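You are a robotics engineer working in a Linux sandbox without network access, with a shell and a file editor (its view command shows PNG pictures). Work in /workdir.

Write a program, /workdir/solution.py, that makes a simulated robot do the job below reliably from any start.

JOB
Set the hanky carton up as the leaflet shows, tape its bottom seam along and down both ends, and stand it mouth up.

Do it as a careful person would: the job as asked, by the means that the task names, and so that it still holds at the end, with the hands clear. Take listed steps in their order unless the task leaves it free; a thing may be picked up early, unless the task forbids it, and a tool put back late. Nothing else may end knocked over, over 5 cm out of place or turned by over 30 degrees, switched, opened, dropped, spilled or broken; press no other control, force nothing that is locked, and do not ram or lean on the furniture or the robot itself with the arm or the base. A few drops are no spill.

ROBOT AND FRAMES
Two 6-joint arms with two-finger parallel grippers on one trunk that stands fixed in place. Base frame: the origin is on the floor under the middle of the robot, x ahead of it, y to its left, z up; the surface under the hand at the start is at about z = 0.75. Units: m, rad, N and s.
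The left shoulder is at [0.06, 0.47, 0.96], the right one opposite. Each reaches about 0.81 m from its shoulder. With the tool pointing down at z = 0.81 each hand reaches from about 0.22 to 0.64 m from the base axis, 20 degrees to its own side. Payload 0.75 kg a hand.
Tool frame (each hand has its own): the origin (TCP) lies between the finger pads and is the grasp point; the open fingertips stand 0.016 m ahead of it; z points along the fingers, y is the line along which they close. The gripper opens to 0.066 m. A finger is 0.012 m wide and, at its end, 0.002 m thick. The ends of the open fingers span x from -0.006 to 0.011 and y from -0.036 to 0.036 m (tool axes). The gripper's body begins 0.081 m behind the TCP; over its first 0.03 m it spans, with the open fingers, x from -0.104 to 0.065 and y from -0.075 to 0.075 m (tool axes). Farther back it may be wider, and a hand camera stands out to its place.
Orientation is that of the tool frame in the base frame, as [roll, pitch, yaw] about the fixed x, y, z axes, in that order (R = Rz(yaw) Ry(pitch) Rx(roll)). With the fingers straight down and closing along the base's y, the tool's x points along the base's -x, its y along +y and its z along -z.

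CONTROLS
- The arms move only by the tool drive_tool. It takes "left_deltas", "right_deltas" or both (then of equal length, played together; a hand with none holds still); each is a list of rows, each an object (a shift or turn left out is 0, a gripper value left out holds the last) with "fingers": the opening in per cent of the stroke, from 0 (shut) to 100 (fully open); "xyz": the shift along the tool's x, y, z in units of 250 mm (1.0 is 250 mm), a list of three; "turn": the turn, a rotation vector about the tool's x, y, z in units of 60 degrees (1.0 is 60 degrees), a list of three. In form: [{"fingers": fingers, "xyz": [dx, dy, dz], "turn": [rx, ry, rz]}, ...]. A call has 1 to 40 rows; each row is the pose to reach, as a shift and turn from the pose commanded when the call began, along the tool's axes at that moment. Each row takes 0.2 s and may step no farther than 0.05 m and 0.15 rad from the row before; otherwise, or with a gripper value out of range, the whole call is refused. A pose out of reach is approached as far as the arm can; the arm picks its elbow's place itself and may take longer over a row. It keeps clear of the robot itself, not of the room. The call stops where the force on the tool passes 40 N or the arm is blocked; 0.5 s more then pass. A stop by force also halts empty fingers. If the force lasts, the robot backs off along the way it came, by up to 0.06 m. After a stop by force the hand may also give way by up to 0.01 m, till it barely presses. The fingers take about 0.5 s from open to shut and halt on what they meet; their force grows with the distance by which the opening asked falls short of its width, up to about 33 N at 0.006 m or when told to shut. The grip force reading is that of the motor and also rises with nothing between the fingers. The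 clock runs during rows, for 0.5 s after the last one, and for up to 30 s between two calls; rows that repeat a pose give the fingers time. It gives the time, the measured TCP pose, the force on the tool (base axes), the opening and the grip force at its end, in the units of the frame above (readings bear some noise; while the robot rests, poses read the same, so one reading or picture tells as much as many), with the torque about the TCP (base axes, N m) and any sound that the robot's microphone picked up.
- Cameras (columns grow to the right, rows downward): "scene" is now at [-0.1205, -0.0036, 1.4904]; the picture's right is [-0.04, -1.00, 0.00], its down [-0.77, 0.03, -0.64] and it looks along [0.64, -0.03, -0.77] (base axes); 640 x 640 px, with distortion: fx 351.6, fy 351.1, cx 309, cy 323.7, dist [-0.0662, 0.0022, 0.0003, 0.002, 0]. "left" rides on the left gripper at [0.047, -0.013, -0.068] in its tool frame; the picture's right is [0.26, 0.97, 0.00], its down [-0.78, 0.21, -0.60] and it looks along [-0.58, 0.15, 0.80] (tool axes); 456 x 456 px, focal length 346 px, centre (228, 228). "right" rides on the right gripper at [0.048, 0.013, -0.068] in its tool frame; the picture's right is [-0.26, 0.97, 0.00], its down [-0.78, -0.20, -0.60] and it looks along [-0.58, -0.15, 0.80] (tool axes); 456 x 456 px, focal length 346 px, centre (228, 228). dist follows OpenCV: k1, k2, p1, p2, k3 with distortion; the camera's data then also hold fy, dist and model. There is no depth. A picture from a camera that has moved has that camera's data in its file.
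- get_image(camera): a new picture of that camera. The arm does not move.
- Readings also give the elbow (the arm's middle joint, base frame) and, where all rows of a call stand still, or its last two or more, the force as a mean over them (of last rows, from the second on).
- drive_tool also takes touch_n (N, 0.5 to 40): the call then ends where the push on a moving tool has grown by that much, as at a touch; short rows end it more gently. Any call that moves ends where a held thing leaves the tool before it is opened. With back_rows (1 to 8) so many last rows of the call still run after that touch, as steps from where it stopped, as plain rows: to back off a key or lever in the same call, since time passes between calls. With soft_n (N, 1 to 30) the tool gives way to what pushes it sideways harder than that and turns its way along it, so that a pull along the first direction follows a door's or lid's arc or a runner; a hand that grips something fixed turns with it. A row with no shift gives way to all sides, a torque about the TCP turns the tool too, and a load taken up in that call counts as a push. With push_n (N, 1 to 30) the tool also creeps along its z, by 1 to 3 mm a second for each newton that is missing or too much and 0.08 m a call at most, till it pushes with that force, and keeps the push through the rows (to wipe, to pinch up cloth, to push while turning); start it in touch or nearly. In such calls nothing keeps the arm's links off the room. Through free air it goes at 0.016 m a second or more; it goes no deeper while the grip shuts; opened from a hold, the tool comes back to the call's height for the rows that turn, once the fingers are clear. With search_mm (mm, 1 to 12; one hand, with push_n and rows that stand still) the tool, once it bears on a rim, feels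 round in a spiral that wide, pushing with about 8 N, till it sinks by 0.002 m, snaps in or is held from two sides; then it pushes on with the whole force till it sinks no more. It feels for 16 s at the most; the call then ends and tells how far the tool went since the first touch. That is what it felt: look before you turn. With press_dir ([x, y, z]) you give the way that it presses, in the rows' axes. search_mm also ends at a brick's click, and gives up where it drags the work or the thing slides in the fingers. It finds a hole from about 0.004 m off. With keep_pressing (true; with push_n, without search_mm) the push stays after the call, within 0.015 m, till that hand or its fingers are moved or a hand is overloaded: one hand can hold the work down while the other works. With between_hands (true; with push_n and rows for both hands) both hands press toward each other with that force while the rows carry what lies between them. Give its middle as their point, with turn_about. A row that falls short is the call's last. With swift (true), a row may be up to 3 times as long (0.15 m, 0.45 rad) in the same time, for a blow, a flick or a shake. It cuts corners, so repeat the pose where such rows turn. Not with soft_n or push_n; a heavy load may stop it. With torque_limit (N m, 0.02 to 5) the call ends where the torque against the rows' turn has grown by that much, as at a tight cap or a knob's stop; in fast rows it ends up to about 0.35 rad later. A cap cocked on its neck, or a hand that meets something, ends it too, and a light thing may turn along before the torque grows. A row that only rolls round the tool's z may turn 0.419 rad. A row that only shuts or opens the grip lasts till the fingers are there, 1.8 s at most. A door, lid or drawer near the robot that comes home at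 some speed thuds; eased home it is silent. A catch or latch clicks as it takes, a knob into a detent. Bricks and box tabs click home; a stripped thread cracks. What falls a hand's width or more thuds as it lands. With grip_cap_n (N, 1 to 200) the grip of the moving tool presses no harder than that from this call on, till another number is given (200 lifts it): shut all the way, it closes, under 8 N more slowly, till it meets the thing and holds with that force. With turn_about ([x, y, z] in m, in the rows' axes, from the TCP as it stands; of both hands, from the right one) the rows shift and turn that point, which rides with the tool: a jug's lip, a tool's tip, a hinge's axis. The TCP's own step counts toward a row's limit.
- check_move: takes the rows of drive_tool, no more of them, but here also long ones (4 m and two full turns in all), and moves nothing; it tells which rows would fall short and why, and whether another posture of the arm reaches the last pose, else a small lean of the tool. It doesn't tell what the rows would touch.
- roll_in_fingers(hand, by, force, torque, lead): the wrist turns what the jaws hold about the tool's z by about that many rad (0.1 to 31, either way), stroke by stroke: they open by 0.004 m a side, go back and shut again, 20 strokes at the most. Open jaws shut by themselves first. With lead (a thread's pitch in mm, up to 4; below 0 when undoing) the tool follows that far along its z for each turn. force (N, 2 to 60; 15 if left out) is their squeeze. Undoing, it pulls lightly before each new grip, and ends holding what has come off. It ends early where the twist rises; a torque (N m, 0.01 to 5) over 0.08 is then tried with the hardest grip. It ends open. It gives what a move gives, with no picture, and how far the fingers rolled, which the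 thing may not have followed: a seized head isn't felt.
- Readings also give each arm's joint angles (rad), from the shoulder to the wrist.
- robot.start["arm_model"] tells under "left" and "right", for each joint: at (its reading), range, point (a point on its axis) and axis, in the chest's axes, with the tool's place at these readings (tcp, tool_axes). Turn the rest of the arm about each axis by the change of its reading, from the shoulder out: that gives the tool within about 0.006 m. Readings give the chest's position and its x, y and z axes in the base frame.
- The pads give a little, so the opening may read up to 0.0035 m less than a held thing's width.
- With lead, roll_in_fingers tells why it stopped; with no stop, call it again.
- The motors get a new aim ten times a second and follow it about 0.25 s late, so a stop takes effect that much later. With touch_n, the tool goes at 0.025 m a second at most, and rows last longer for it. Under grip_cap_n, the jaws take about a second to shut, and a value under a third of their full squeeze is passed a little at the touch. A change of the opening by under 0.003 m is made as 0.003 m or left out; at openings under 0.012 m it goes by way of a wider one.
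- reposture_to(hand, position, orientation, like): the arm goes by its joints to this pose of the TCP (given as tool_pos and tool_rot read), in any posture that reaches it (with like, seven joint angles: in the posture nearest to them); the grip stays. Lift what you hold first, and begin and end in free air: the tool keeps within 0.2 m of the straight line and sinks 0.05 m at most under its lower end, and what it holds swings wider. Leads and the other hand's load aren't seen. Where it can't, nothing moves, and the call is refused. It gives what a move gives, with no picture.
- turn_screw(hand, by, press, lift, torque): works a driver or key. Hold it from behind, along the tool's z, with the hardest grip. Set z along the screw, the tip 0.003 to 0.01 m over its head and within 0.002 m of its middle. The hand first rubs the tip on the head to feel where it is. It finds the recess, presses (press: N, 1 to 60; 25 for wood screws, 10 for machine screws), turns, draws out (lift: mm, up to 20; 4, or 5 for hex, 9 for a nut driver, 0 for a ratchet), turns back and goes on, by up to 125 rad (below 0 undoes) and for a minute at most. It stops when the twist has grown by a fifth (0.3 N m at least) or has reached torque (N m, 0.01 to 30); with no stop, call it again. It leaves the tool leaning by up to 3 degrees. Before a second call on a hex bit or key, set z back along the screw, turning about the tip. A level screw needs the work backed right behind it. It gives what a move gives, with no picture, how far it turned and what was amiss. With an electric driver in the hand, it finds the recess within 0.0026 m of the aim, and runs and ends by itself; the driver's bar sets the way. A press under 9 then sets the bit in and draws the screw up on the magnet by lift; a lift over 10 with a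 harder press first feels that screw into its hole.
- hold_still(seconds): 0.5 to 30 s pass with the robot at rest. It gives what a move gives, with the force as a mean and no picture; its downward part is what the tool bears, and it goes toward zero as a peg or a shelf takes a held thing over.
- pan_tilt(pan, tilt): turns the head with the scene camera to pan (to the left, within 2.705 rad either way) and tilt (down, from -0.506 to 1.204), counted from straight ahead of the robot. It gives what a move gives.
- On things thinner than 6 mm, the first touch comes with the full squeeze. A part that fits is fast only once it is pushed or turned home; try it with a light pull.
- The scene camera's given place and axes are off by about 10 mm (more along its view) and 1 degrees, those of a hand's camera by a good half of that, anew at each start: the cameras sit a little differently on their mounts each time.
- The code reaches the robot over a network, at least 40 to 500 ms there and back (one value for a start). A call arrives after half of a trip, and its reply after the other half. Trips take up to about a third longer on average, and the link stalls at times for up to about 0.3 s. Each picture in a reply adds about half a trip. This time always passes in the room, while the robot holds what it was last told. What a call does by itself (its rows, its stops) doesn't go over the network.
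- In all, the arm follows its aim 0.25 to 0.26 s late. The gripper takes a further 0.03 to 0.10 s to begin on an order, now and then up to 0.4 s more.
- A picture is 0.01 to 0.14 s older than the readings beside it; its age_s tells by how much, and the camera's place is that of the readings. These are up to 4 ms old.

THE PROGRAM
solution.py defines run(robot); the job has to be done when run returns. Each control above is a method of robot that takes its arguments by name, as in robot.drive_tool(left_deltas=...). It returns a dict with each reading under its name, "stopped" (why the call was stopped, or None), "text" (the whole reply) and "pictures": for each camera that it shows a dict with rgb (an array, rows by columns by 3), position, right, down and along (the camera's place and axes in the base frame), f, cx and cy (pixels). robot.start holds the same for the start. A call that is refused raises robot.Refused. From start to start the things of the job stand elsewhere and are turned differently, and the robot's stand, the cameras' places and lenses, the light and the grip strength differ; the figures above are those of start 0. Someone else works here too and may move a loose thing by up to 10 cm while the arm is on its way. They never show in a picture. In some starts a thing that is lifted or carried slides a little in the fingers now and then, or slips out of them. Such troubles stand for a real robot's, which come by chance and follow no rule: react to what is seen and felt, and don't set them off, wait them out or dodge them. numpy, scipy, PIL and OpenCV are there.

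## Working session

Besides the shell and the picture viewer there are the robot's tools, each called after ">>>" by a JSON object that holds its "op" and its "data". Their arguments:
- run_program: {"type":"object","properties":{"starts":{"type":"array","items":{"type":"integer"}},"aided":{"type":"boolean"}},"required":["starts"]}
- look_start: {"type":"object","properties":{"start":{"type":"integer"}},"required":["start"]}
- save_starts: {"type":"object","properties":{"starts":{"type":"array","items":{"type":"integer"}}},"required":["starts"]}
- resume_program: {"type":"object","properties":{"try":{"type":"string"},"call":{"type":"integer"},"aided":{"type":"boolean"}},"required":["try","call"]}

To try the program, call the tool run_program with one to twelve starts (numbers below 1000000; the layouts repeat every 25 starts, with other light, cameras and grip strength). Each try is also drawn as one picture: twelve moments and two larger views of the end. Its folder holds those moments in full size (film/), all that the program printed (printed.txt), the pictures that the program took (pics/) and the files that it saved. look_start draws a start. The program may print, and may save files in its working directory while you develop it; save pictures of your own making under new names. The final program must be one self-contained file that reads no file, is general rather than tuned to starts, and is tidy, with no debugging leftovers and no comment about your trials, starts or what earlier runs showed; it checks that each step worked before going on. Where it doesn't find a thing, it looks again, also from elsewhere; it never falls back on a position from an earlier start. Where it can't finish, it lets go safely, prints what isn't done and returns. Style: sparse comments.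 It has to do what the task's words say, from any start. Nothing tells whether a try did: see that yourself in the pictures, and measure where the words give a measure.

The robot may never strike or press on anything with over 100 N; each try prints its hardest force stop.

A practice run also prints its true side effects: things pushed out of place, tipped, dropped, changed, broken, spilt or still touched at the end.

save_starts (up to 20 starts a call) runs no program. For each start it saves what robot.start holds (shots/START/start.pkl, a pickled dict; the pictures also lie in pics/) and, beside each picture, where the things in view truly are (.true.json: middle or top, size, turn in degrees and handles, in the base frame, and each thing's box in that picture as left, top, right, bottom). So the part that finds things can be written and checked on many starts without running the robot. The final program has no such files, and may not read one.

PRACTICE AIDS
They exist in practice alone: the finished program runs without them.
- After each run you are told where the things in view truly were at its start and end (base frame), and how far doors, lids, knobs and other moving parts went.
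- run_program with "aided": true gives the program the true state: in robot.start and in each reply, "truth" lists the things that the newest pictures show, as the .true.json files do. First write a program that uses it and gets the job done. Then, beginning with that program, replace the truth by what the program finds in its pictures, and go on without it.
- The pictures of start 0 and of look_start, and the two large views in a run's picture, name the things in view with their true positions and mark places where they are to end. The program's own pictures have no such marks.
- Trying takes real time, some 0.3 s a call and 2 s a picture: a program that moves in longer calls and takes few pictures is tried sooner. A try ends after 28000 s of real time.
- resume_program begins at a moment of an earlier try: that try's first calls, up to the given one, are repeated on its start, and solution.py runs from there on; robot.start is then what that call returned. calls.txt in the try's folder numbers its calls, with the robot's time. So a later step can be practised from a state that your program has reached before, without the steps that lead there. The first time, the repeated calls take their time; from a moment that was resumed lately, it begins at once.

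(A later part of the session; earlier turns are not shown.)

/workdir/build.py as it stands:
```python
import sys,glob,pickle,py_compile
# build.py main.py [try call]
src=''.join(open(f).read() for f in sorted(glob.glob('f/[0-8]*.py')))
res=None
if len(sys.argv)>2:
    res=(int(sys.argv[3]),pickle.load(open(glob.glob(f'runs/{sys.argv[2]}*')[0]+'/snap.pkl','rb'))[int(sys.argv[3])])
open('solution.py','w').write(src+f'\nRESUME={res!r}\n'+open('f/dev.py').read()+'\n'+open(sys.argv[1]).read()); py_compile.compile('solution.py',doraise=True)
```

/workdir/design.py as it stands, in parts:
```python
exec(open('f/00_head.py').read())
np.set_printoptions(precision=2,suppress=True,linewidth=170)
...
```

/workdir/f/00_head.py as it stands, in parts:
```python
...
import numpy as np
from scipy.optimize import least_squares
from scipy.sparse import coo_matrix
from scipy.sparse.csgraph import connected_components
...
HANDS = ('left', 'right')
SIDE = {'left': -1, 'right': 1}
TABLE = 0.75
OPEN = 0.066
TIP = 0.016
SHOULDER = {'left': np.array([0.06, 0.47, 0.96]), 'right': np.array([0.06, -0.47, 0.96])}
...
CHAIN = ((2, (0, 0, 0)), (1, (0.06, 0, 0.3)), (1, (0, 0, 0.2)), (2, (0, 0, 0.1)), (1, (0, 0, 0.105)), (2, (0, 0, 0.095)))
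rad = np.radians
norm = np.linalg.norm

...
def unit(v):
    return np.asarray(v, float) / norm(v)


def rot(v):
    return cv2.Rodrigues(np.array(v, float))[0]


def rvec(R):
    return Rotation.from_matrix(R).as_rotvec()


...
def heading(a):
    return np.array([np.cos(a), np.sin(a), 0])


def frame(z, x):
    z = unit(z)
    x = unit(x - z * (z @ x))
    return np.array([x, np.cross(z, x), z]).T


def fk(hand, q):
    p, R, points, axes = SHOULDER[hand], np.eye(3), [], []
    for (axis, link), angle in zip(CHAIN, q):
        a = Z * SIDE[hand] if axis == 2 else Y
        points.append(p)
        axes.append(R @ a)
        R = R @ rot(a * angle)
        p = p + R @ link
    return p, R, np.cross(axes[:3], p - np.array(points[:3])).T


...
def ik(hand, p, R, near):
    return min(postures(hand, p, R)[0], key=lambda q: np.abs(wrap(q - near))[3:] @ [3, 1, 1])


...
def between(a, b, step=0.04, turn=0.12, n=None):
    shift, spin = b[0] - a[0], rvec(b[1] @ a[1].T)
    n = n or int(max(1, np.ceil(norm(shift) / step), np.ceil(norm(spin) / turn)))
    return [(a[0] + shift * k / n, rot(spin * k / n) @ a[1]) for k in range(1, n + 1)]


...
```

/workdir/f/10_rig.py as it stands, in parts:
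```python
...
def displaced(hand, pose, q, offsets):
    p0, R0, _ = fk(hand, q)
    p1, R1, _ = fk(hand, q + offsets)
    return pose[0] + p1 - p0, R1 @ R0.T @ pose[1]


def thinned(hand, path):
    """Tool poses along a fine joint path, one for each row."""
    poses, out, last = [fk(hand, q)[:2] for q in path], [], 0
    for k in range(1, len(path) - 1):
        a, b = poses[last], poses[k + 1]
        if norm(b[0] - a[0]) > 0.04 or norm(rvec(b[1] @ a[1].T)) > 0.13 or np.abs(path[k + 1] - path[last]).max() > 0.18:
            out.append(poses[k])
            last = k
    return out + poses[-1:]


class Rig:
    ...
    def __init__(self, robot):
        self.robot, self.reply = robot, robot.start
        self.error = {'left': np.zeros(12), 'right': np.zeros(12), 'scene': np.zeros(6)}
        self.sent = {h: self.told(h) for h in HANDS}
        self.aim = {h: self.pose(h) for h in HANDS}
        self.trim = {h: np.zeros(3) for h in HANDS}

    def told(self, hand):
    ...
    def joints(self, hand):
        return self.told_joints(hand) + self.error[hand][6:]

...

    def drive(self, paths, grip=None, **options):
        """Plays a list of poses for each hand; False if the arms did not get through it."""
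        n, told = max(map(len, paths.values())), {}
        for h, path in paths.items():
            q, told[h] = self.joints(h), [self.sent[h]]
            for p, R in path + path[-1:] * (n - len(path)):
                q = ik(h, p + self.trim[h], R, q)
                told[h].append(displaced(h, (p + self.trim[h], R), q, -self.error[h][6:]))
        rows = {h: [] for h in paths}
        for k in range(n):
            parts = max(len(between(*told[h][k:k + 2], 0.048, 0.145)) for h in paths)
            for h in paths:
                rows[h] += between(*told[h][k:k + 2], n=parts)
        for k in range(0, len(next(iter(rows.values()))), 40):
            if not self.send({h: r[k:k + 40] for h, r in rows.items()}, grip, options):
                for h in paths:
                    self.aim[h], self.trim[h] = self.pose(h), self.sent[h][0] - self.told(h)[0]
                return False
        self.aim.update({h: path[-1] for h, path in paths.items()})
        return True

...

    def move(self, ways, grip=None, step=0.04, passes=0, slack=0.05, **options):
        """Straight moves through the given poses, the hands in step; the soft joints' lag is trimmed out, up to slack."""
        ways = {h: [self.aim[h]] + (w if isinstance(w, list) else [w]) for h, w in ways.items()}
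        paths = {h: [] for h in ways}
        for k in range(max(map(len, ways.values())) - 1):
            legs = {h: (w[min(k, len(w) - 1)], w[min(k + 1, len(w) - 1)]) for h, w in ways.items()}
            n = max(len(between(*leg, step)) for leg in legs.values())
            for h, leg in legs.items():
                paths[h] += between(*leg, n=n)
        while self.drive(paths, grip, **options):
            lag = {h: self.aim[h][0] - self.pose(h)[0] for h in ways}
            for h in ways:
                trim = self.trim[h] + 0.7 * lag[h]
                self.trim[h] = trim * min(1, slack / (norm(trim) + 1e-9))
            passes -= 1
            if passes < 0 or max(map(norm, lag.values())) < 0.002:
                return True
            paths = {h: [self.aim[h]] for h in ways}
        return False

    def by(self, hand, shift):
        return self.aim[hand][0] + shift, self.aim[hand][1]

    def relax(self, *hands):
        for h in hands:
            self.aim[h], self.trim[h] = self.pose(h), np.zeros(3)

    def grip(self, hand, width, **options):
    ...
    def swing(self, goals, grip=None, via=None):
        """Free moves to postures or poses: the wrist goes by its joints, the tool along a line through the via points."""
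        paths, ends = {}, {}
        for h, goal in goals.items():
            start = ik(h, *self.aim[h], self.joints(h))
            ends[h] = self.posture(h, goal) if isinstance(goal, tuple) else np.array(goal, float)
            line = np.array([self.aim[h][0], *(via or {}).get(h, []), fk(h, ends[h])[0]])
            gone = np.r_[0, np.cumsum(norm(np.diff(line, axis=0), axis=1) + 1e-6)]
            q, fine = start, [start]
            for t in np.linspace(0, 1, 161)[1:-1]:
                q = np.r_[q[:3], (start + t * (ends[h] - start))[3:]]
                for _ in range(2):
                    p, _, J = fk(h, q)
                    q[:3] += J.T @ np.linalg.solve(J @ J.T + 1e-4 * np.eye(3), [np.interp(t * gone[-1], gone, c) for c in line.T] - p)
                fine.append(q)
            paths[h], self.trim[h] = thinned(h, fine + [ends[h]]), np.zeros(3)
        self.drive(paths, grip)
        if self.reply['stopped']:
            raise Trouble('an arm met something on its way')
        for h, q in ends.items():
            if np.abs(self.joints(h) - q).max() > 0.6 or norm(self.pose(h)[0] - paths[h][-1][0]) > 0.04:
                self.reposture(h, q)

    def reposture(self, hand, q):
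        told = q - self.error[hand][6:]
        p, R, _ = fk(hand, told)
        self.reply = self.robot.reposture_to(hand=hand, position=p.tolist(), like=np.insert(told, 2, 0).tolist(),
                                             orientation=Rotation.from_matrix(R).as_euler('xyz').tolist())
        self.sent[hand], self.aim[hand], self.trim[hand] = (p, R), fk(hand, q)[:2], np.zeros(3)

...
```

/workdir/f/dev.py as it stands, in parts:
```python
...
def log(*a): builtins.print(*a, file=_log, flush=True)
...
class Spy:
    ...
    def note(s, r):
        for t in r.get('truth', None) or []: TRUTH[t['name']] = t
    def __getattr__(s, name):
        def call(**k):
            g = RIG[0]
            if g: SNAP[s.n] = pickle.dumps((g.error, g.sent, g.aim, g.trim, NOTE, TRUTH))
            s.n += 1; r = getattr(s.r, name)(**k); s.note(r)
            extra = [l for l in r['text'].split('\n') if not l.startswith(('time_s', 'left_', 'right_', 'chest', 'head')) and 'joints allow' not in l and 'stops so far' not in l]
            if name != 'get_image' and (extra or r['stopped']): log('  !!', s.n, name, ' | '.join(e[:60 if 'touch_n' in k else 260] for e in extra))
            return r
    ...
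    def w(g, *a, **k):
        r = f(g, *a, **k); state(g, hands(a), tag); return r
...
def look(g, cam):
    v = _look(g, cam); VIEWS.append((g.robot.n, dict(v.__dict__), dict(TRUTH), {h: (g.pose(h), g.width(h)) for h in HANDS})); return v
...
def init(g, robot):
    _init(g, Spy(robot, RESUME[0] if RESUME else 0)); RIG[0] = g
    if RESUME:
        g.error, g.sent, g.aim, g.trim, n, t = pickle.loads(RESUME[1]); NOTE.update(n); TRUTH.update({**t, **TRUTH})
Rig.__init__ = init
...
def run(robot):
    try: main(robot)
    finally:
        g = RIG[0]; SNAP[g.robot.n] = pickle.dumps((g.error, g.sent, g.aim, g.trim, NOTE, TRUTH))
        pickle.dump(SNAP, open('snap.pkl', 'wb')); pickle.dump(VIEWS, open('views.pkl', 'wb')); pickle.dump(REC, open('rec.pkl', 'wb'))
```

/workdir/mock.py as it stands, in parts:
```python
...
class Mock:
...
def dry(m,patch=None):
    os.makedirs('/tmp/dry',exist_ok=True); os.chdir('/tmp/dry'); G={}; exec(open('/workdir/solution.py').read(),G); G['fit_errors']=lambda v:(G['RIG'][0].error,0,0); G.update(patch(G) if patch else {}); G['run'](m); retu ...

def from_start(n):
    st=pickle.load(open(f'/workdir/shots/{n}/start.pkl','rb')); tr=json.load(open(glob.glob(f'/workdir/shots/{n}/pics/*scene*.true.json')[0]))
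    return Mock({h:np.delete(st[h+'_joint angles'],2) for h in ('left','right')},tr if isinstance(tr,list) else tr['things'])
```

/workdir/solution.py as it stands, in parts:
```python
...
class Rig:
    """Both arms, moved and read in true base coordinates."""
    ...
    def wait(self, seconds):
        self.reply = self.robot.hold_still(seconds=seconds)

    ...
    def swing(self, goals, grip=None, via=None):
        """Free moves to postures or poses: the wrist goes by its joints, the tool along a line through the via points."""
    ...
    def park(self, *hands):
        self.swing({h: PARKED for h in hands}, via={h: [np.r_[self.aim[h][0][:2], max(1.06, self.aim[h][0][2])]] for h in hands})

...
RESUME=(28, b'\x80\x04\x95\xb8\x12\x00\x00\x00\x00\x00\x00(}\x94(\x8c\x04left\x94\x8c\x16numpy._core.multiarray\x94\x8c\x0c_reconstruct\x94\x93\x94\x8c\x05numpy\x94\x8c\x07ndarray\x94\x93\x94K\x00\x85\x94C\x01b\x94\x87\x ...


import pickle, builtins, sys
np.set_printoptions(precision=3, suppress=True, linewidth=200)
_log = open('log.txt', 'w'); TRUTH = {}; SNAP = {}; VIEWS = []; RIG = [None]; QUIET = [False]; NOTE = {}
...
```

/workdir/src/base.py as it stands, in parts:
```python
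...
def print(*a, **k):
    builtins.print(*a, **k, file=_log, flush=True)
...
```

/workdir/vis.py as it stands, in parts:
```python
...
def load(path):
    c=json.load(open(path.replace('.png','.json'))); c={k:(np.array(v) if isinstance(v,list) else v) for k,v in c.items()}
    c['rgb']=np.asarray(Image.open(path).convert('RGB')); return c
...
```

```bash
cd /workdir && cat > t.py <<'E'
from lib import *
def J6(hand,q):
    p,R,P,A=SHOULDER[hand],np.eye(3),[],[]
    for (axis,link),angle in zip(CHAIN,q):
        a=Z*SIDE[hand] if axis==2 else Y
        P.append(p);A.append(R@a);R=R@rot(a*angle);p=p+R@link
    return np.vstack([np.cross(A,p-np.array(P)).T,np.array(A).T])
REC=pickle.load(open('runs/020_start6/rec.pkl','rb'))
for h in HANDS:
    D=[];T=[]
    for n,r,sent,hs in REC:
        q=np.delete(r[h+'_joint angles'],2); p=np.array(r[h+'_tool_pos']); R=Rotation.from_euler('xyz',r[h+'_tool_rot']).as_matrix()
        qm=ik(h,p,R,q); qc=ik(h,*sent[h],q)
        D.append(qc-qm); T.append(-J6(h,q).T@np.r_[r[h+'_force'],r[h+'_wrist_torque']])
        if h=='left': print(n,np.degrees(D[-1]).round(1),T[-1].round(2),np.degrees(qm-q).round(1))
    D=np.array(D);T=np.array(T)
    for j in range(6):
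        k,b=np.polyfit(D[:,j],T[:,j],1); print(h,j,round(k,1),round(b,2),np.std(T[:,j]-k*D[:,j]-b).round(2))
E
python3 t.py
```

```text
29 [-0.   0.5 -0.4 -0.1 -0.2 -0.3] [-0.4  -0.18 -0.99  0.03 -0.74 -0.01] [-0.1 -0.1  0.1  0.1 -0.1  0. ]
30 [-0.1  0.6  0.2 -0.3 -0.5  0.1] [-0.05  0.37 -0.4   0.07 -0.47  0.04] [-0.  -0.2  0.2 -0.  -0.2  0.1]
31 [-0.2  0.7  0.5  0.1 -0.5 -0.6] [ 0.28  0.82  0.58 -0.04  0.05  0.  ] [-0.  -0.1  0.2  0.2 -0.  -0.1]
32 [ 0.2  0.8  0.3  0.2 -0.7 -0.1] [ 0.44  2.89  0.44  0.04 -0.87  0.02] [ 0.  -0.1  0.1  0.   0.1  0. ]
33 [ 2.4  1.2 -0.6  0.2 -0.7 -1.5] [ 2.21  4.91 -1.82  0.63 -2.42 -0.33] [-0.  -0.1  0.1  0.1 -0.1 -0. ]
34 [ 3.7  1.2 -0.5  0.6 -0.7 -1.7] [ 4.11  5.2  -1.3   1.13 -2.02 -0.38] [ 0.1 -0.2  0.3 -0.1 -0.1  0. ]
35 [ 5.1  1.2 -0.5  0.6 -0.6 -0. ] [ 5.35  5.82  0.53  1.39 -1.76  0.14] [-0.  -0.1  0.2  0.1 -0.1 -0. ]
36 [ 4.6 -1.6  0.2  1.1 -0.2  3.2] [ 5.54 -1.32 -0.6   2.16  0.49  0.39] [-0.  -0.2  0.2  0.2  0.  -0. ]
37 [ 5.2 -2.  -0.9  1.6 -0.3  3.9] [ 6.34 -2.46 -2.84  2.93 -0.66  0.5 ] [-0.  -0.1  0.1  0.1  0.1 -0. ]
38 [ 5.9 -2.  -1.3  2.4 -0.5  4.9] [ 7.77 -3.57 -3.84  3.69 -0.99  0.64] [-0.1 -0.1  0.1  0.1  0.1 -0.1]
39 [ 5.5 -2.1  0.2  3.7 -0.8  2.8] [ 8.07 -2.13 -1.46  3.56  0.28  0.7 ] [-0.  -0.1  0.1  0.1 -0.   0. ]
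40 [ 5.3 -1.5  0.4  3.5 -0.4  2.3] [ 8.17 -0.4  -0.19  3.02  0.75  0.6 ] [ 0.  -0.1  0.2 -0.  -0.   0. ]
41 [ 5.6 -1.3  0.3  3.2 -0.3  2.4] [ 8.48 -0.33  0.02  2.85  1.2   0.64] [-0.1 -0.2  0.1  0.1  0.   0. ]
42 [ 5.5 -1.1  0.2  3.   0.1  2.3] [ 8.71 -0.42 -0.1   2.76  1.44  0.63] [-0.  -0.1  0.2  0.1 -0.1 -0. ]
43 [ 5.5 -0.7  0.4  2.8  0.1  2.5] [ 7.91 -0.06 -0.38  2.47  1.32  0.61] [-0.1 -0.2  0.1 -0.1  0.1 -0. ]
44 [ 5.7 -0.4  0.4  2.4 -0.3  2.8] [ 8.88  0.43 -0.58  2.59  1.1   0.57] [-0.1 -0.1  0.2  0.1  0.  -0.1]
45 [ 5.7 -0.2  0.2  2.5 -0.4  2.9] [ 7.56  0.16 -0.77  2.49  0.84  0.6 ] [-0.  -0.   0.1  0.1  0.1 -0. ]
46 [ 5.8  0.1 -0.   2.4 -0.2  3.3] [ 7.82  0.42 -1.42  2.72  0.44  0.65] [-0.1 -0.   0.1  0.1  0.1 -0.1]
47 [ 6.   0.1 -0.1  2.5 -0.3  3.4] [ 8.37  0.25 -1.4   2.79  0.63  0.62] [-0.  -0.   0.   0.1  0.1 -0.1]
48 [ 6.2  0.3 -0.3  2.3 -0.2  3.6] [ 8.5   0.4  -1.75  2.94  0.4   0.66] [-0.  -0.1  0.2  0.2 -0.1 -0.1]
left 0 80.4 -0.16 0.74
left 1 105.0 1.09 1.24
left 2 101.1 -0.8 0.68
left 3 50.0 0.5 0.5
left 4 183.6 1.16 0.82
left 5 9.7 0.06 0.13
right 0 81.7 -0.42 0.5
right 1 106.9 1.14 1.01
right 2 130.6 -2.21 1.06
right 3 56.0 0.32 0.19
right 4 41.1 -0.26 0.74
right 5 13.0 -0.05 0.07
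```

```bash
cd /workdir && python3 - <<'E'
s=open('f/00_head.py').read()
s=s.replace("    return p, R, np.cross(axes[:3], p - np.array(points[:3])).T\n","    return p, R, np.c_[np.cross(axes, p - np.array(points)), axes].T\n")
s=s.replace("rad = np.radians\n","STIFFNESS = np.array([80, 110, 110, 52, 100, 11])\nrad = np.radians\n")
s=s.replace("from scipy.optimize import least_squares\n","")
open('f/00_head.py','w').write(s)
s=open('f/10_rig.py').read()
s=s.replace('''def thinned(''','''def joint_step(hand, q, shift, spin):
    J = fk(hand, q)[2] * np.c_[[1, 1, 1, 0.2, 0.2, 0.2]]
    return J.T @ np.linalg.solve(J @ J.T + 3e-4 * np.eye(6), np.r_[shift, 0.2 * spin])


def thinned(''')
s=s.replace('''        self.aim = {h: self.pose(h) for h in HANDS}
        self.trim = {h: np.zeros(3) for h in HANDS}
''','''        self.aim, self.trim, self.push = {}, {}, {}
        self.relax(*HANDS)
''')
a=s.index('    def drive('); b=s.index('        rows = {h: [] for h in paths}')
s=s[:a]+'''    def drive(self, paths, grip=None, push=None, **options):
        """Plays a list of poses for each hand while its push changes to the given force; False if it did not get through."""
        n, told = max(map(len, paths.values())), {}
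        for h, path in paths.items():
            forces = np.linspace(self.push[h], (push or {}).get(h, np.zeros(3)), n + 1)[1:]
            q, told[h], self.push[h] = self.joints(h), [self.sent[h]], forces[-1]
            for pose, force in zip(path + path[-1:] * (n - len(path)), forces):
                q = ik(h, *pose, q)
                told[h].append(displaced(h, pose, q, self.trim[h] + force @ fk(h, q)[2][:3] / STIFFNESS - self.error[h][6:]))
'''+s[b:]
s=s.replace('''                for h in paths:
                    self.aim[h], self.trim[h] = self.pose(h), self.sent[h][0] - self.told(h)[0]
''','''                self.relax(*paths)
''')
a=s.index('    def move('); b=s.index('    def by(')
s=s[:a]+'''    def move(self, ways, grip=None, step=0.04, passes=0, **options):
        """Straight moves through the given poses, the hands in step; the soft joints' lag is trimmed out, except along a push."""
        ways = {h: [self.aim[h]] + (w if isinstance(w, list) else [w]) for h, w in ways.items()}
        paths = {h: [] for h in ways}
        for k in range(max(map(len, ways.values())) - 1):
            legs = {h: (w[min(k, len(w) - 1)], w[min(k + 1, len(w) - 1)]) for h, w in ways.items()}
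            n = max(len(between(*leg, step)) for leg in legs.values())
            for h, leg in legs.items():
                paths[h] += between(*leg, n=n)
        while self.drive(paths, grip, **options):
            worst = 0
            for h in ways:
                (p, R), force = self.pose(h), self.push[h]
                lag = self.aim[h][0] - p
                lag -= force * (lag @ force) / (force @ force + 1e-6)
                change = 0.7 * joint_step(h, self.joints(h), lag, rvec(self.aim[h][1] @ R.T))
                self.trim[h], worst = np.clip(self.trim[h] + change, -0.05, 0.05), max(worst, norm(lag))
            passes -= 1
            if passes < 0 or worst < 0.002:
                return True
            paths = {h: [self.aim[h]] for h in ways}
        return False

'''+s[b:]
s=s.replace("            self.aim[h], self.trim[h] = self.pose(h), np.zeros(3)\n","            self.aim[h], self.trim[h], self.push[h] = self.pose(h), np.zeros(6), np.zeros(3)\n")
s=s.replace('''                    p, _, J = fk(h, q)
''','''                    p, _, J = fk(h, q)
                    J = J[:3, :3]
''')
s=s.replace("fine + [ends[h]]), np.zeros(3)","fine + [ends[h]]), np.zeros(6)").replace("fk(hand, q)[:2], np.zeros(3)","fk(hand, q)[:2], np.zeros(6)")
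open('f/10_rig.py','w').write(s)
s=open('f/dev.py').read()
s=s.replace("(g.error, g.sent, g.aim, g.trim, NOTE, TRUTH)","(g.error, g.sent, g.aim, g.trim, NOTE, TRUTH, g.push)")
s=s.replace("g.error, g.sent, g.aim, g.trim, n, t = pickle.loads(RESUME[1]);","g.error, g.sent, g.aim, tr, n, t, *pu = pickle.loads(RESUME[1]); g.trim = tr if pu else g.trim; g.push = pu[0] if pu else g.push;")
open('f/dev.py','w').write(s)
E
cat mock.py | head -70
```

```text
import numpy as np, sys, pickle, json, os, glob
from scipy.spatial.transform import Rotation as Rot
K={'np':np}; exec(open('/workdir/src/kin.py').read(),K); fk,ik,LIM=K['fk'],K['ik'],K['LIMITS']
PICS=pickle.load(open('/workdir/shots/6/start.pkl','rb'))['pictures']
class Refused(Exception): pass
class Mock:
    Refused=Refused
    def __init__(s,q,truth=None,script=None):
        s.q={h:np.array(v,float) for h,v in q.items()}; s.w={h:0.066 for h in q}; s.t=0; s.truth=truth or []; s.n=0
        s.cmd={h:fk(h,s.q[h])[:2] for h in q}; s.start=s.reply(); s.script=script; s.trace=[]
    def reply(s):
        r={'time_s':s.t,'stopped':None,'text':'','truth':s.truth,'pictures':PICS}
        for h in s.q:
            p,R=s.cmd[h]; r[h+'_tool_pos']=list(p); r[h+'_tool_rot']=list(Rot.from_matrix(R).as_euler('xyz')); r[h+'_force']=[0,0,0]; r[h+'_wrist_torque']=[0,0,0]
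            r[h+'_width']=s.w[h]; r[h+'_joint angles']=list(np.insert(s.q[h],2,0)); r[h+'_gripper_force']=0
        return r
    def drive_tool(s,left_deltas=None,right_deltas=None,**kw):
        s.n+=1
        for h,rows in (('left',left_deltas),('right',right_deltas)):
            if not rows: continue
            p0,R0=s.cmd[h]; bad=[]; last=(p0,R0); worst=1
            for i,row in enumerate(rows):
                p=p0+R0@np.array(row.get('xyz',[0,0,0]))*0.25; R=R0@Rot.from_rotvec(np.array(row.get('turn',[0,0,0]))*np.pi/3).as_matrix()
                if np.linalg.norm(p-last[0])>0.05 or Rot.from_matrix(R@last[1].T).magnitude()>0.15: bad.append(f'{i}:step')
                last=(p,R)
                q,m=ik(h,p,R,s.q[h])
                for j in (3,5): q[j]+=2*np.pi*np.round((s.q[h][j]-q[j])/(2*np.pi))
                if m<0.003: bad.append(f'{i}:reach{m*1000:.0f}')
                for j in range(6):
                    if not LIM[j,0]<q[j]<LIM[j,1]: bad.append(f'{i}:q{j}={q[j]:.2f}')
                if np.abs(q-s.q[h]).max()>0.6: bad.append(f'{i}:jump{np.abs(q-s.q[h]).max():.1f}')
                s.q[h]=q; worst=min(worst,m); s.trace.append((h,q.copy()))
                if 'fingers' in row: s.w[h]=row['fingers']*0.00066
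            s.cmd[h]=last
            if bad or os.environ.get('V'): print(f'call {s.n} {h} p={last[0].round(3)} q={s.q[h].round(2)} margin={worst*1000:.0f}',bad[:2],bad[-1:] if len(bad)>2 else '')
        s.t+=0.5+0.2*len(left_deltas or right_deltas)
        if s.script: s.script(s)
        return s.reply()
    def get_image(s,camera): return s.reply()
    def hold_still(s,seconds): return s.reply()
    def reposture_to(s,hand,position,orientation,like):
        print('REPOSTURE',s.n,hand); s.q[hand]=np.delete(like,2); s.cmd[hand]=fk(hand,s.q[hand])[:2]; return s.reply()
    def pan_tilt(s,**k): return s.reply()
def last_q(run):
    rec=pickle.load(open(glob.glob(f'/workdir/runs/{run}*')[0]+'/rec.pkl','rb')); q={}
    for r in rec: q[r[0]]=np.delete(r[6],2)
    return q
def dry(m,patch=None):
    os.makedirs('/tmp/dry',exist_ok=True); os.chdir('/tmp/dry'); G={}; exec(open('/workdir/solution.py').read(),G); G['fit_errors']=lambda v:(G['RIG'][0].error,0,0); G.update(patch(G) if patch else {}); G['run'](m); return G

def from_start(n):
    st=pickle.load(open(f'/workdir/shots/{n}/start.pkl','rb')); tr=json.load(open(glob.glob(f'/workdir/shots/{n}/pics/*scene*.true.json')[0]))
    return Mock({h:np.delete(st[h+'_joint angles'],2) for h in ('left','right')},tr if isinstance(tr,list) else tr['things'])
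```

```bash
cd /workdir && cat > f/50_open.py <<'E'


# ---------------------------------------------------------------- opening the tube

LONG, SHORT, HIGH, FLAP = 0.21, 0.14, 0.11, 0.07


def tool(tip, R, point=(0, 0, TIP)):
    return tip - R @ point, R


def diagonal(angle):
    return np.sqrt(LONG ** 2 + SHORT ** 2 + 2 * LONG * SHORT * np.cos(angle))


def squeeze_open(rig, centre, u):
    """Squeezes the two folds together until the tube is bent past square, so that it springs back to square."""
    edge = (-0.0045, 0, 0.012)

    def hands(span, height, tilts):
        return {h: tool(centre + SIDE[h] * u * span / 2 + Z * z, frame(-Z - SIDE[h] * u * np.tan(rad(t)), SIDE[h] * u), edge)
                for h, z, t in zip(HANDS, height, tilts)}

    def squeeze(ways, force, **options):
        line = unit(np.subtract(*[ways[h][0] + ways[h][1] @ edge for h in HANDS]))
        rig.move(ways, push={h: SIDE[h] * force * line for h in HANDS}, **options)
        span = norm(np.subtract(*[p + R @ edge for p, R in map(rig.pose, HANDS)]))
        log('  span', round(span, 4))
        return span

    def tube(angle, slope, tilts):
        span = diagonal(rad(angle))
        rise = np.arcsin(SHORT * np.sin(rad(angle)) / span) - rad(slope)
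        left = 0.012 + LONG * np.sin(rad(slope))
        return hands(span * np.cos(rise), (left, left + span * np.sin(rise)), tilts)

    rig.swing(hands(0.39, (0.05, 0.05), (14, 14)), OPEN)
    rig.move(hands(0.39, (0.02, 0.02), (14, 14)), passes=1)
    rig.move(hands(0.385, (0.009, 0.009), (14, 14)), step=0.005, passes=1)
    squeeze(hands(0.35, (0.008, 0.008), (14, 14)), 2, step=0.006)
    squeeze(hands(0.35, (0.008, 0.008), (14, 14)), 9)
    squeeze(hands(0.35, (0.035, 0.04), (14, 14)), 14, step=0.01)
    for t in (18, 21, 24, 27):
        squeeze(hands(0.345, (0.035, 0.04), (t, t)), 15)
    for angle, slope, tilts in ((35, 11, (24, 22)), (55, 19, (26, 21)), (75, 26, (30, 21)), (95, 33, (36, 21)), (115, 39, (43, 21)), (135, 42, (50, 21))):
        squeeze(tube(angle, slope, tilts), 14, step=0.008)
    rig.look('scene')
    for angle, slope, tilts, force in ((122, 32, (50, 28), 7), (110, 20, (50, 36), 4), (98, 8, (48, 42), 2)):
        squeeze(tube(angle, slope, tilts), force, step=0.01)
    rig.move({h: rig.by(h, SIDE[h] * 0.05 * u + 0.02 * Z) for h in HANDS}, step=0.015)
E
cat > m/b.py <<'E'
def main(robot):
    g=Rig(robot); g.look('scene')
    t=TRUTH['hanky carton']; u=heading(rad(t['yaw'])); centre=np.array(t['centre'])+0.07*u; centre[2]=TABLE
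    squeeze_open(g,centre,u)
    g.park(*HANDS); g.look('scene'); g.wait(1)
E
cat > dry.py <<'E'
# dry run of solution.py from the snapshot it embeds
from mock import *
src=open('/workdir/solution.py').read(); G={}
exec([l for l in src.split('\n') if l.startswith('RESUME=')][0],G)
if G['RESUME'] is None: dry(from_start(int(sys.argv[1]) if len(sys.argv)>1 else 6))
else:
    err,sent,aim,tr,note,T,*pu=pickle.loads(G['RESUME'][1])
    L={}; exec(open('/workdir/f/00_head.py').read(),L)
    q={h:(note['_q'][h] if '_q' in note else L['ik'](h,*sent[h],np.array([0.15,-0.05,1.45,0.3,1.5,0.0]))) for h in sent}
    dry(Mock(q,list(T.values())))
E
sed -i "s/            if g: SNAP\[s.n\] = /            if g: NOTE['_q'] = {h: g.told_joints(h) for h in HANDS}; SNAP[s.n] = /; s/        g = RIG\[0\]; SNAP/        g = RIG[0]; NOTE['_q'] = {h: g.told_joints(h) for h in HANDS}; SNAP/" f/dev.py
python3 build.py m/b.py 019 28 && python3 dry.py
```

```text
(no output)
```

>>> {"op": "resume_program", "data": {"try": "019_start6", "call": 28, "aided": true}}

```text
start 6: the program ran to its end; ended at 89 s after 27 calls; force stops 0; side effects: none; picture: runs/021_start6/film.png
truly, at the start (base frame, m): hanky carton middle [0.466, 0.077, 0.751], turned -97.0 degrees; hanky carton left bottom flap middle [0.384, 0.123, 0.757], turned to 0.0 degrees (shut 90.0, open 0.0); hanky carton back bottom flap middle [0.359, -0.05, 0.76], turned to 0.0 degrees (shut 90.0, open 0.0); hanky carton front bottom flap middle [0.377, 0.089, 0.751], turned to 0.0 degrees (shut 90.0, open 0.0); hanky carton left wall middle [0.471, 0.112, 0.757], turned to 2.0 degrees (shut 90.0, open 0.0); hanky carton back wall middle [0.449, -0.062, 0.76], turned to 178.0 degrees (shut 90.0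, open 0.0); hanky carton left top flap middle [0.557, 0.101, 0.757], turned to 0.0 degrees (shut 90.0, open 0.0); hanky carton back top flap middle [0.538, -0.073, 0.76], turned to 0.0 degrees (shut 90.0, open 0.0); blue tape gun middle [0.466, -0.352, 0.779], turned 8.0 degrees; marker pen middle [0.605, 0.375, 0.759], turned 7.0 degrees; new tape roll middle [0.605, 0.465, 0.774], turned -90.0 degrees
truly, at the end (base frame, m): hanky carton middle [0.476, 0.09, 0.751], turned -93.0 degrees; blue tape gun middle [0.466, -0.352, 0.779], turned 8.0 degrees; marker pen middle [0.605, 0.375, 0.759], turned 7.0 degrees; new tape roll middle [0.605, 0.465, 0.774], turned -90.0 degrees; hanky carton left bottom flap middle [0.391, 0.13, 0.768], turned to 0.0 degrees (shut 90.0, open 0.0); hanky carton left wall middle [0.478, 0.127, 0.768], turned to 11.2 degrees (shut 90.0, open 0.0); hanky carton right wall middle [0.468, -0.084, 0.765], turned to 11.2 degrees (shut 90.0, open 0.0); hanky carton left top flap middle [0.564, 0.123, 0.769], turned to -0.3 degrees (shut 90.0, open 0.0); hanky carton right bottom flap middle [0.381, -0.08, 0.765], turned to 0.0 degrees (shut 90.0, open 0.0)
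truly, parts that move: hanky carton left bottom flap turns from 90 (shut) to 0 (open) degrees: 0 at the start, 0 to 0 on the way, 0 at the end; hanky carton back bottom flap turns from 90 (shut) to 0 (open) degrees: 0 at the start, 0 to 0 on the way, -0 at the end; hanky carton front bottom flap turns from 90 (shut) to 0 (open) degrees: 0 at the start, 0 to 0.3 on the way, 0.3 at the end; hanky carton left wall turns from 90 (shut) to 0 (open) degrees: 2 at the start, 2 to 38.3 on the way, 11.2 at the end; hanky carton back wall turns from 90 (shut) to 0 (open) degrees: 178 at the start, 141.7 to 178 on the way, 168.8 at the end; hanky carton left top flap turns from 90 (shut) to 0 (open) degrees: 0 at the start, -0.3 to 0 on the way, -0.3 at the end; hanky carton back top flap turns from 90 (shut) to 0 (open) degrees: 0 at the start, 0 to 0 on the way, 0 at the end; hanky carton right top flap turns from 90 (shut) to 0 (open) degrees: -0 at the start, -0.1 to -0 on the way, -0.1 at the end
```

```bash
cd /workdir && cat $(ls -d runs/* | tail -1)/log.txt
```

```text
30 56s sw l[480 209 812] e[-2 1 2] F[-4 1 1] w66 r[434 -194 813] e[1 -1 3] F[-2 0 1] w66 W=2  [466 77 751] -97/0
32 57s m l[484 206 784] e[2 -2 4] F[1 0 2] r[434 -192 783] e[1 1 2] F[1 1 1] W=2  [466 77 751] -97/0
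34 59s m l[483 206 769] e[1 1 -1] F[3 0 8] r[430 -191 769] e[-3 -0 -1] F[-5 -4 5] W=2  [466 77 751] -97/0
35 61s m l[485 202 769] e[5 14 1] F[-5 9 9] r[435 -169 769] e[-1 4 0] F[-4 -2 1] W=2  [467 85 751] -98/0
  span 0.3601
36 62s m l[483 195 769] e[3 6 1] F[-4 12 6] r[438 -167 771] e[2 7 3] F[-5 -12 2] W=2  [469 86 752] -96/0
  span 0.3499
37 63s m l[475 193 781] e[-4 5 -15] F[2 12 -4] r[434 -168 788] e[-1 5 -13] F[-2 -12 -4] W=2  [463 85 765] -96/2
  span 0.3494
38 64s m l[484 195 792] e[5 9 -3] F[9 15 -3] r[441 -168 799] e[6 4 -1] F[1 -14 -2] W=2  [471 85 777] -96/1
  span 0.3502
39 65s m l[481 197 793] e[1 9 -1] F[9 15 -3] r[437 -168 799] e[2 4 -1] F[1 -14 -2] W=2  [467 86 778] -96/1
  span 0.3505
40 66s m l[481 197 793] e[1 9 -1] F[9 15 -4] r[436 -169 800] e[1 3 1] F[1 -15 -3] W=2  [467 85 779] -96/1
  span 0.3509
41 67s m l[481 197 795] e[2 9 1] F[9 15 -2] r[435 -169 798] e[-1 4 -0] F[1 -15 -2] W=2  [467 85 780] -97/1
  span 0.3509
42 68s m l[481 197 808] e[2 15 -3] F[4 15 -4] r[435 -168 824] e[-1 -1 -5] F[-3 -15 -4] W=2  [467 85 796] -96/3
  span 0.3506
43 70s m l[483 195 835] e[6 24 -4] F[5 22 -4] r[442 -171 848] e[4 -15 -6] F[-4 -22 -2] W=2  [471 83 822] -96/2
  span 0.351
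  !! 44 drive_tool stopped in row 4 (left hand): the arm was blocked (hand on something outside); the commanded pose is now the measured one
44 71s m l[485 190 851] e[0 0 0] F[2 0 1] r[442 -166 866] e[0 0 0] F[2 -1 2] W=38  [475 75 790] -94/14
  span 0.3412
45 73s m l[449 108 881] e[-25 -30 -2] F[-1 0 0] r[425 -93 903] e[-16 28 8] F[-4 -3 0] W=21  [476 76 751] -94/0
  span 0.1838
46 75s m l[460 86 908] e[-11 -31 8] F[-4 2 0] r[439 -73 907] e[-5 26 -0] F[-3 -3 -0] W=21  [476 76 751] -94/0
  span 0.1402
47 76s m l[457 65 904] e[-11 -28 -3] F[-3 2 0] r[442 -55 906] e[-5 20 -6] F[-4 -2 -1] W=21  [476 76 751] -94/0
  span 0.101
49 78s m l[478 96 878] e[9 -12 0] F[2 -0 1] r[449 -91 882] e[4 -0 -28] F[4 3 -1] W=21  [476 76 751] -94/0
  span 0.1682
50 80s m l[479 114 837] e[8 -3 -1] F[1 -0 2] r[447 -104 897] e[3 -3 -12] F[4 2 -2] W=21  [476 76 751] -94/0
  span 0.2063
51 81s m l[474 125 793] e[3 3 -3] F[-3 1 2] r[447 -112 904] e[4 -5 -3] F[4 2 -1] W=15  [476 77 751] -94/0
  span 0.2418
52 83s m l[480 182 797] e[2 10 -19] F[4 -2 -3] r[442 -162 932] e[5 -5 4] F[3 2 -1] W=11  [476 90 751] -93/0
53 87s sw l[437 356 1123] e[4 3 -5] F[3 -1 1] w66 r[435 -355 1117] e[2 -1 -11] F[1 -0 -2] w66 W=11  [476 90 751] -93/0
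55 89s wait W=11  [476 90 751] -93/0
```

```bash
cd /workdir && python3 - <<'E'
s=open('f/50_open.py').read()
a=s.index("    def squeeze(ways"); 
s=s[:a]+'''    def squeeze(ways, force, down=0, **options):
        line = unit(np.subtract(*[ways[h][0] + ways[h][1] @ edge for h in HANDS]))
        rig.move(ways, push={h: SIDE[h] * force * line - down * Z for h in HANDS}, **options)
        span = norm(np.subtract(*[p + R @ edge for p, R in map(rig.pose, HANDS)]))
        log('  span', round(span, 4))
        return span

    def tube(angle, slope, tilts):
        span = diagonal(rad(angle))
        rise = np.arcsin(SHORT * np.sin(rad(angle)) / span) - rad(slope)
        left = 0.015 + LONG * np.sin(rad(slope))
        return hands(span * np.cos(rise), (left, left + span * np.sin(rise)), tilts)

    rig.swing(hands(0.39, (0.05, 0.05), (14, 14)), OPEN)
    rig.move(hands(0.39, (0.02, 0.02), (14, 14)), passes=1)
    rig.move(hands(0.385, (0.011, 0.011), (14, 14)), step=0.005)
    squeeze(hands(0.35, (0.008, 0.008), (14, 14)), 2, 1, step=0.006)
    squeeze(hands(0.35, (0.008, 0.008), (14, 14)), 11)
    flat = squeeze(hands(0.35, (0.075, 0.08), (14, 12)), 14, step=0.012)
    for tilts, force in (((22, 12), 16), ((27, 12), 17), ((30, 12), 19), ((30, 16), 21), ((30, 19), 21), ((30, 22), 21)):
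        if squeeze(hands(0.35, (0.075, 0.08), tilts), force) < flat - 0.003:
            break
    for angle, slope, tilts in ((45, 17, (28, 16)), (60, 21, (28, 19)), (75, 26, (30, 21)), (95, 33, (36, 21)), (115, 39, (43, 21)), (135, 42, (50, 21))):
        squeeze(tube(angle, slope, tilts), 14, step=0.008)
    rig.look('scene')
    for angle, slope, tilts, force in ((122, 32, (50, 28), 7), (110, 20, (50, 36), 4), (98, 8, (48, 42), 2)):
        squeeze(tube(angle, slope, tilts), force, step=0.01)
    rig.move({h: rig.by(h, SIDE[h] * 0.05 * u + 0.02 * Z) for h in HANDS}, step=0.015)
'''
open('f/50_open.py','w').write(s)
E
python3 build.py m/b.py 019 28 && python3 dry.py
cat > L <<'E'
#!/bin/bash
d=$(ls -d /workdir/runs/* | tail -${1:-1} | head -1); echo $d; cat $d/log.txt; grep -A12 Traceback $d/printed.txt
E
chmod +x L
```

```text
(no output)
```

>>> {"op": "resume_program", "data": {"try": "019_start6", "call": 28, "aided": true}}

```text
start 6: the program ran to its end; ended at 84 s after 23 calls; force stops 0; side effects: none; picture: runs/022_start6/film.png
truly, at the start (base frame, m): hanky carton middle [0.466, 0.077, 0.751], turned -97.0 degrees; hanky carton left bottom flap middle [0.384, 0.123, 0.757], turned to 0.0 degrees (shut 90.0, open 0.0); hanky carton back bottom flap middle [0.359, -0.05, 0.76], turned to 0.0 degrees (shut 90.0, open 0.0); hanky carton front bottom flap middle [0.377, 0.089, 0.751], turned to 0.0 degrees (shut 90.0, open 0.0); hanky carton left wall middle [0.471, 0.112, 0.757], turned to 2.0 degrees (shut 90.0, open 0.0); hanky carton back wall middle [0.449, -0.062, 0.76], turned to 178.0 degrees (shut 90.0, open 0.0); hanky carton left top flap middle [0.557, 0.101, 0.757], turned to 0.0 degrees (shut 90.0, open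 0.0); hanky carton back top flap middle [0.538, -0.073, 0.76], turned to 0.0 degrees (shut 90.0, open 0.0); blue tape gun middle [0.466, -0.352, 0.779], turned 8.0 degrees; marker pen middle [0.605, 0.375, 0.759], turned 7.0 degrees; new tape roll middle [0.605, 0.465, 0.774], turned -90.0 degrees
truly, at the end (base frame, m): hanky carton middle [0.455, 0.01, 0.751], turned -97.0 degrees; blue tape gun middle [0.466, -0.352, 0.779], turned 8.0 degrees; hanky carton left bottom flap middle [0.38, 0.122, 0.823], turned to -0.0 degrees (shut 90.0, open 0.0); hanky carton left wall middle [0.467, 0.112, 0.823], turned to 86.5 degrees (shut 90.0, open 0.0); hanky carton right wall middle [0.442, -0.1, 0.823], turned to 86.5 degrees (shut 90.0, open 0.0); hanky carton right top flap middle [0.528, -0.11, 0.823], turned to 0.1 degrees (shut 90.0, open 0.0); hanky carton right bottom flap middle [0.355, -0.09, 0.823], turned to -0.0 degrees (shut 90.0, open 0.0); marker pen middle [0.605, 0.375, 0.759], turned 7.0 degrees; new tape roll middle [0.605, 0.465, 0.774], turned -90.0 degrees; hanky carton left top flap middle [0.553, 0.102, 0.823], turned to 0.0 degrees (shut 90.0, open 0.0); hanky carton back bottom flap middle [0.364, 0.012, 0.894], turned to 0.0 degrees (shut 90.0, open 0.0); hanky carton back wall middle [0.454, 0.002, 0.894], turned to 93.5 degrees (shut 90.0, open 0.0); hanky carton back top flap middle [0.543, -0.009, 0.894], turned to 0.0 degrees (shut 90.0, open 0.0)
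truly, parts that move: hanky carton left bottom flap turns from 90 (shut) to 0 (open) degrees: 0 at the start, 0 to 0 on the way, -0 at the end; hanky carton back bottom flap turns from 90 (shut) to 0 (open) degrees: 0 at the start, 0 to 0 on the way, 0 at the end; hanky carton front bottom flap turns from 90 (shut) to 0 (open) degrees: 0 at the start, 0 to 0.1 on the way, 0.1 at the end; hanky carton left wall turns from 90 (shut) to 0 (open) degrees: 2 at the start, 2 to 135 on the way, 86.5 at the end; hanky carton back wall turns from 90 (shut) to 0 (open) degrees: 178 at the start, 45 to 178 on the way, 93.5 at the end; hanky carton left top flap turns from 90 (shut) to 0 (open) degrees: 0 at the start, 0 to 0 on the way, 0 at the end; hanky carton back top flap turns from 90 (shut) to 0 (open) degrees: 0 at the start, 0 to 0 on the way, 0 at the end; hanky carton right top flap turns from 90 (shut) to 0 (open) degrees: -0 at the start, -0 to 0.1 on the way, 0.1 at the end
```

```bash
cd /workdir && ./L
```

```text
/workdir/runs/022_start6
30 56s sw l[480 209 813] e[-2 1 2] F[-4 1 1] w66 r[434 -194 813] e[1 -1 3] F[-2 0 1] w66 W=2  [466 77 751] -97/0
32 57s m l[483 207 784] e[1 -2 3] F[-0 1 2] r[434 -192 782] e[1 1 2] F[1 1 1] W=2  [466 77 751] -97/0
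33 58s m l[483 206 771] e[1 0 -0] F[0 0 1] r[432 -191 771] e[-1 0 -0] F[-1 -1 2] W=2  [466 77 751] -97/0
34 60s m l[483 201 769] e[3 13 0] F[-13 11 15] r[436 -186 769] e[1 -12 0] F[-13 -14 18] W=2  [466 77 751] -97/0
  span 0.3755
35 60s m l[480 190 770] e[0 2 1] F[-1 12 1] r[435 -171 772] e[-0 2 3] F[-3 -14 1] W=2  [467 81 752] -97/0
  span 0.35
36 63s m l[478 189 823] e[-2 1 -13] F[2 13 -4] r[436 -172 831] e[0 1 -10] F[-1 -13 -4] W=2  [465 80 806] -96/2
  span 0.3498
37 64s m l[473 170 843] e[-7 -20 8] F[4 9 1] r[430 -156 849] e[-5 17 8] F[-1 -8 2] W=56  [460 65 788] -97/21
  span 0.313
38 65s m l[481 168 849] e[3 -10 14] F[-1 14 7] r[438 -150 856] e[1 11 15] F[-11 -19 13] W=63  [466 64 793] -98/23
  span 0.304
39 66s m l[480 170 846] e[3 2 -3] F[-3 17 4] r[443 -147 861] e[5 5 -2] F[-10 -18 12] W=65  [467 65 791] -97/22
  span 0.3013
40 67s m l[481 164 858] e[5 7 -8] F[0 16 4] r[443 -131 876] e[4 9 -4] F[2 -9 5] W=78  [467 61 797] -97/26
  span 0.2797
41 69s m l[465 126 888] e[-9 -12 1] F[2 8 3] r[435 -100 903] e[-6 21 5] F[-1 -5 5] W=112  [452 31 813] -97/36
  span 0.2088
42 70s m l[457 97 906] e[-14 -20 3] F[-4 7 -1] r[436 -77 908] e[-8 22 -3] F[-5 -10 2] W=135  [446 8 823] -97/43
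  span 0.1555
43 72s m l[478 98 906] e[10 5 -4] F[-2 18 0] r[458 -76 908] e[11 -1 -7] F[-6 -20 1] W=135  [468 8 823] -96/43
  span 0.1553
45 73s m l[469 97 893] e[-1 -11 12] F[2 4 4] r[445 -80 907] e[-1 11 -7] F[7 2 5] W=135  [456 2 817] -97/39
  span 0.1569
46 75s m l[469 110 842] e[-2 -8 1] F[1 1 2] r[441 -91 906] e[-3 10 -6] F[3 3 2] W=121  [454 0 792] -97/23
  span 0.1901
47 77s m l[469 116 798] e[-2 -7 -1] F[-1 1 0] r[445 -103 897] e[2 4 -14] F[4 1 -2] W=108  [455 0 770] -96/10
  span 0.22
48 78s m l[477 173 802] e[-0 1 -17] F[4 -1 -3] r[443 -151 927] e[5 5 -4] F[3 2 -1] W=87  [455 10 751] -97/0
49 82s sw l[436 353 1124] e[2 -0 -5] F[4 -1 1] w66 r[434 -355 1120] e[0 -1 -9] F[1 0 -2] w66 W=86  [455 10 751] -97/0
51 84s wait W=86  [455 10 751] -97/0
```

```bash
cd /workdir && cat src/e12.py | head -70; echo; tail -50 runs/017_start6/log.txt | cut -c1-170 | head -50
```

```text
def run(robot):
    b=Bot(robot); b.verbose=False
    b.pic('scene')
    C,u,v=box(b)
    ps=np.radians(35); z=v*np.cos(ps)+u*np.sin(ps); R=frame(z,x=-u)
    P=np.array(b.T['hanky carton back wall']['centre'])-0.105*v-0.035*u
    swing(b,{'left':([b.cmd['left'][0]+0.08*Z-0.04*u,P-0.07*z-0.08*u+0.05*Z,P-0.07*z],R),'right':([b.cmd['right'][0]+0.08*u+0.1*Z],b.cmd['right'][1])},0.05)
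    track(b,{'left':[(P-0.06*z,R)]})
    b.pic('left')
    track(b,{'left':[(P,R)]},passes=2); b.pic('left'); b.pic('scene')
    b.grip('left',0); angles(b)
    track(b,{'left':[(P+0.05*Z,R)]}); angles(b)
    D=np.array([0.42,0,0.875]); Y=rz(np.radians(-80)-np.arctan2(u[1],u[0])); way=[]
    for a in (15,30,45,60,75,90):
        Q=rot(rvec(Y)*a/90)@rot(-u*np.radians(a)); c=C+(D-C)*a/90; c[2]=0.75+0.07*np.cos(np.radians(a))+0.125*np.sin(np.radians(a))+0.03
        way.append((c+Q@(P-C),Q@R))
    swing(b,{'left':([w[0]+0.02*Z for w in way],way[-1][1])}); track(b,{'left':way[-1:]},passes=1); angles(b); b.pic('scene')
    p,R=way[-1]
    track(b,{'left':[(p-0.03*Z,R)]},step=0.01); angles(b)
    b.grip('left',0.04); angles(b)
    free(b,{'left':[(p-0.06*R[:,2],R)]}); b.pic('scene'); angles(b)
    C,u,v=box(b)
    H=lambda s: C+s*0.105*u+0.052*Z
    def tool(s,a,e,r=0.055):
        a=np.radians(a); e=np.radians(e); R=frame(-s*u*np.cos(e)-Z*np.sin(e),x=s*u*np.sin(e)-Z*np.cos(e))
        return H(s)+r*(Z*np.cos(a)-s*u*np.sin(a))-0.016*R[:,2],R
    both=lambda fn:{h:fn(SIDE[h]) for h in HANDS}
    free(b,both(lambda s:[(H(s)+s*0.07*u+0.12*Z,tool(s,0,30)[1]),tool(s,-20,30)]),0.06,passes=2); b.pic('scene'); angles(b)
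    for a,e in ((0,30),(15,30),(30,35),(45,40),(60,45),(75,50),(90,55)):
        track(b,both(lambda s:[tool(s,a,e)])); angles(b)
    b.pic('scene')
    free(b,both(lambda s:[tool(s,60,50),tool(s,10,50)])); b.pic('scene'); angles(b)

[46.7] swing l p=[304  84 896] q=[ 1.22  0.53  2.38  0.52 -1.37 -1.7 ] r p=[ 429 -212  952] q=[ 0.44  0.19  1.76  0.47  0.96 -1.2 ]
[47.8] l p=[313  77 898] e=[1 4 4] F=[-1  3  2] w=50
[49.8] l p=[356  33 894] e=[-1 -1  0] F=[-1  2  2] w=50
     A bB=2 lW=85.2 [0.457, -0.001, 0.756] -96.0 1 [0.458, -0.012, 0.899]
[52.3] l p=[357  31 933] e=[ -1  -3 -11] F=[ 2 -4 -4] w=2
     A bB=2 lW=85.2 [0.459, 0.0, 0.799] -96.0 1 [0.459, -0.013, 0.941]
[56.0] swing l p=[ 484   42 1032] q=[ 0.66  0.57  0.95  0.42  1.17 -0.8 ]
[57.7] l p=[ 494   46 1028] e=[ 8  5 18] F=[ 1  4 21] w=2
     A bB=7 bT=8 lW=85.2 [0.355, 0.037, 0.888] -78.0 89 [0.498, 0.05, 0.887]
[59.5] l p=[ 502   54 1001] e=[16 13 21] F=[ 0  7 20] w=6
     A bB=52 lB=-11 bT=18 rT=6 lW=102.6 [0.406, -0.013, 0.904] -73.0 103 [0.527, 0.058, 0.876]
     A bB=31 bT=11 lW=92.2 [0.356, -0.01, 0.906] -78.0 106 [0.49, 0.024, 0.866]
[61.9] l p=[ 478   73 1044] e=[ -2  -2 -15] F=[ 0  0 -2] w=40
     A bB=18 bT=5 lW=84.9 [0.343, 0.028, 0.875] -84.0 90 [0.486, 0.03, 0.875]
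[66.0] l p=[399 165 987] e=[-1 -1  1] F=[0 1 2] w=60 r p=[ 430 -108  988] e=[1 0 1] F=[0 0 1] w=60
     A bB=18 bT=5 lW=84.9 [0.343, 0.028, 0.875] -84.0 90 [0.486, 0.03, 0.875]
[67.1] l p=[402 154 985] e=[ 0  7 -5] F=[-3  4  0] w=60 r p=[428 -94 986] e=[ 1 -4 -4] F=[-3 -5  1] w=60
     A bB=18 lB=4 bT=5 lW=84.9 [0.35, 0.02, 0.875] -77.0 90 [0.492, 0.04, 0.875]
[67.9] l p=[402 134 987] e=[-2  0 -1] F=[-4  2  1] w=60 r p=[424 -75 987] e=[-1  0 -1] F=[-3 -1  0] w=60
     A bB=18 rB=-6 bT=4 lW=61.5 [0.395, 0.009, 0.875] -46.0 90 [0.532, 0.048, 0.875]
[68.8] l p=[405 118 984] e=[ 0 -1  0] F=[-2  2  0] w=60 r p=[424 -60 985] e=[1 1 1] F=[-3 -2  0] w=60
     A bB=18 lB=3 rB=-7 bT=4 lW=57.8 [0.408, 0.003, 0.875] -43.0 90 [0.546, 0.041, 0.875]
[69.6] l p=[406 107 977] e=[0 0 1] F=[-4  2 -1] w=60 r p=[422 -49 976] e=[ 0  0 -1] F=[-2 -3  0] w=60
     A bB=18 lB=2 rB=-7 bT=4 lW=56.3 [0.423, -0.004, 0.875] -41.0 90 [0.56, 0.035, 0.875]
[70.4] l p=[407  98 965] e=[-1  0 -1] F=[-4  2  1] w=60 r p=[421 -39 966] e=[-1  0  0] F=[-3 -5  0] w=60
     A bB=17 lB=2 rB=-6 bT=4 lW=57.9 [0.44, -0.011, 0.875] -41.0 90 [0.576, 0.032, 0.875]
[71.5] l p=[409  90 954] e=[ 1 -1  0] F=[-3  1  0] w=60 r p=[421 -30 954] e=[0 2 0] F=[-3 -3  1] w=60
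     A bB=17 fB=2 rB=-5 bT=5 lW=64.4 [0.461, -0.02, 0.876] -41.0 90 [0.591, 0.038, 0.875]
[72.3] l p=[411  88 943] e=[3 0 3] F=[-4  4  2] w=60 r p=[422 -30 940] e=[1 0 0] F=[-3 -3 -1] w=60
     A bB=17 fB=2 rB=-4 bT=5 lW=67.0 [0.47, -0.022, 0.875] -40.0 90 [0.597, 0.043, 0.875]
[73.8] l p=[404 134 988] e=[ 0 -1 -5] F=[ 4 -3 -1] w=60 r p=[428 -77 993] e=[ 3 -1 -1] F=[4 3 0] w=60
     A bB=17 rB=-4 bT=5 lW=67.1 [0.47, -0.023, 0.875] -40.0 90 [0.597, 0.043, 0.875]
```

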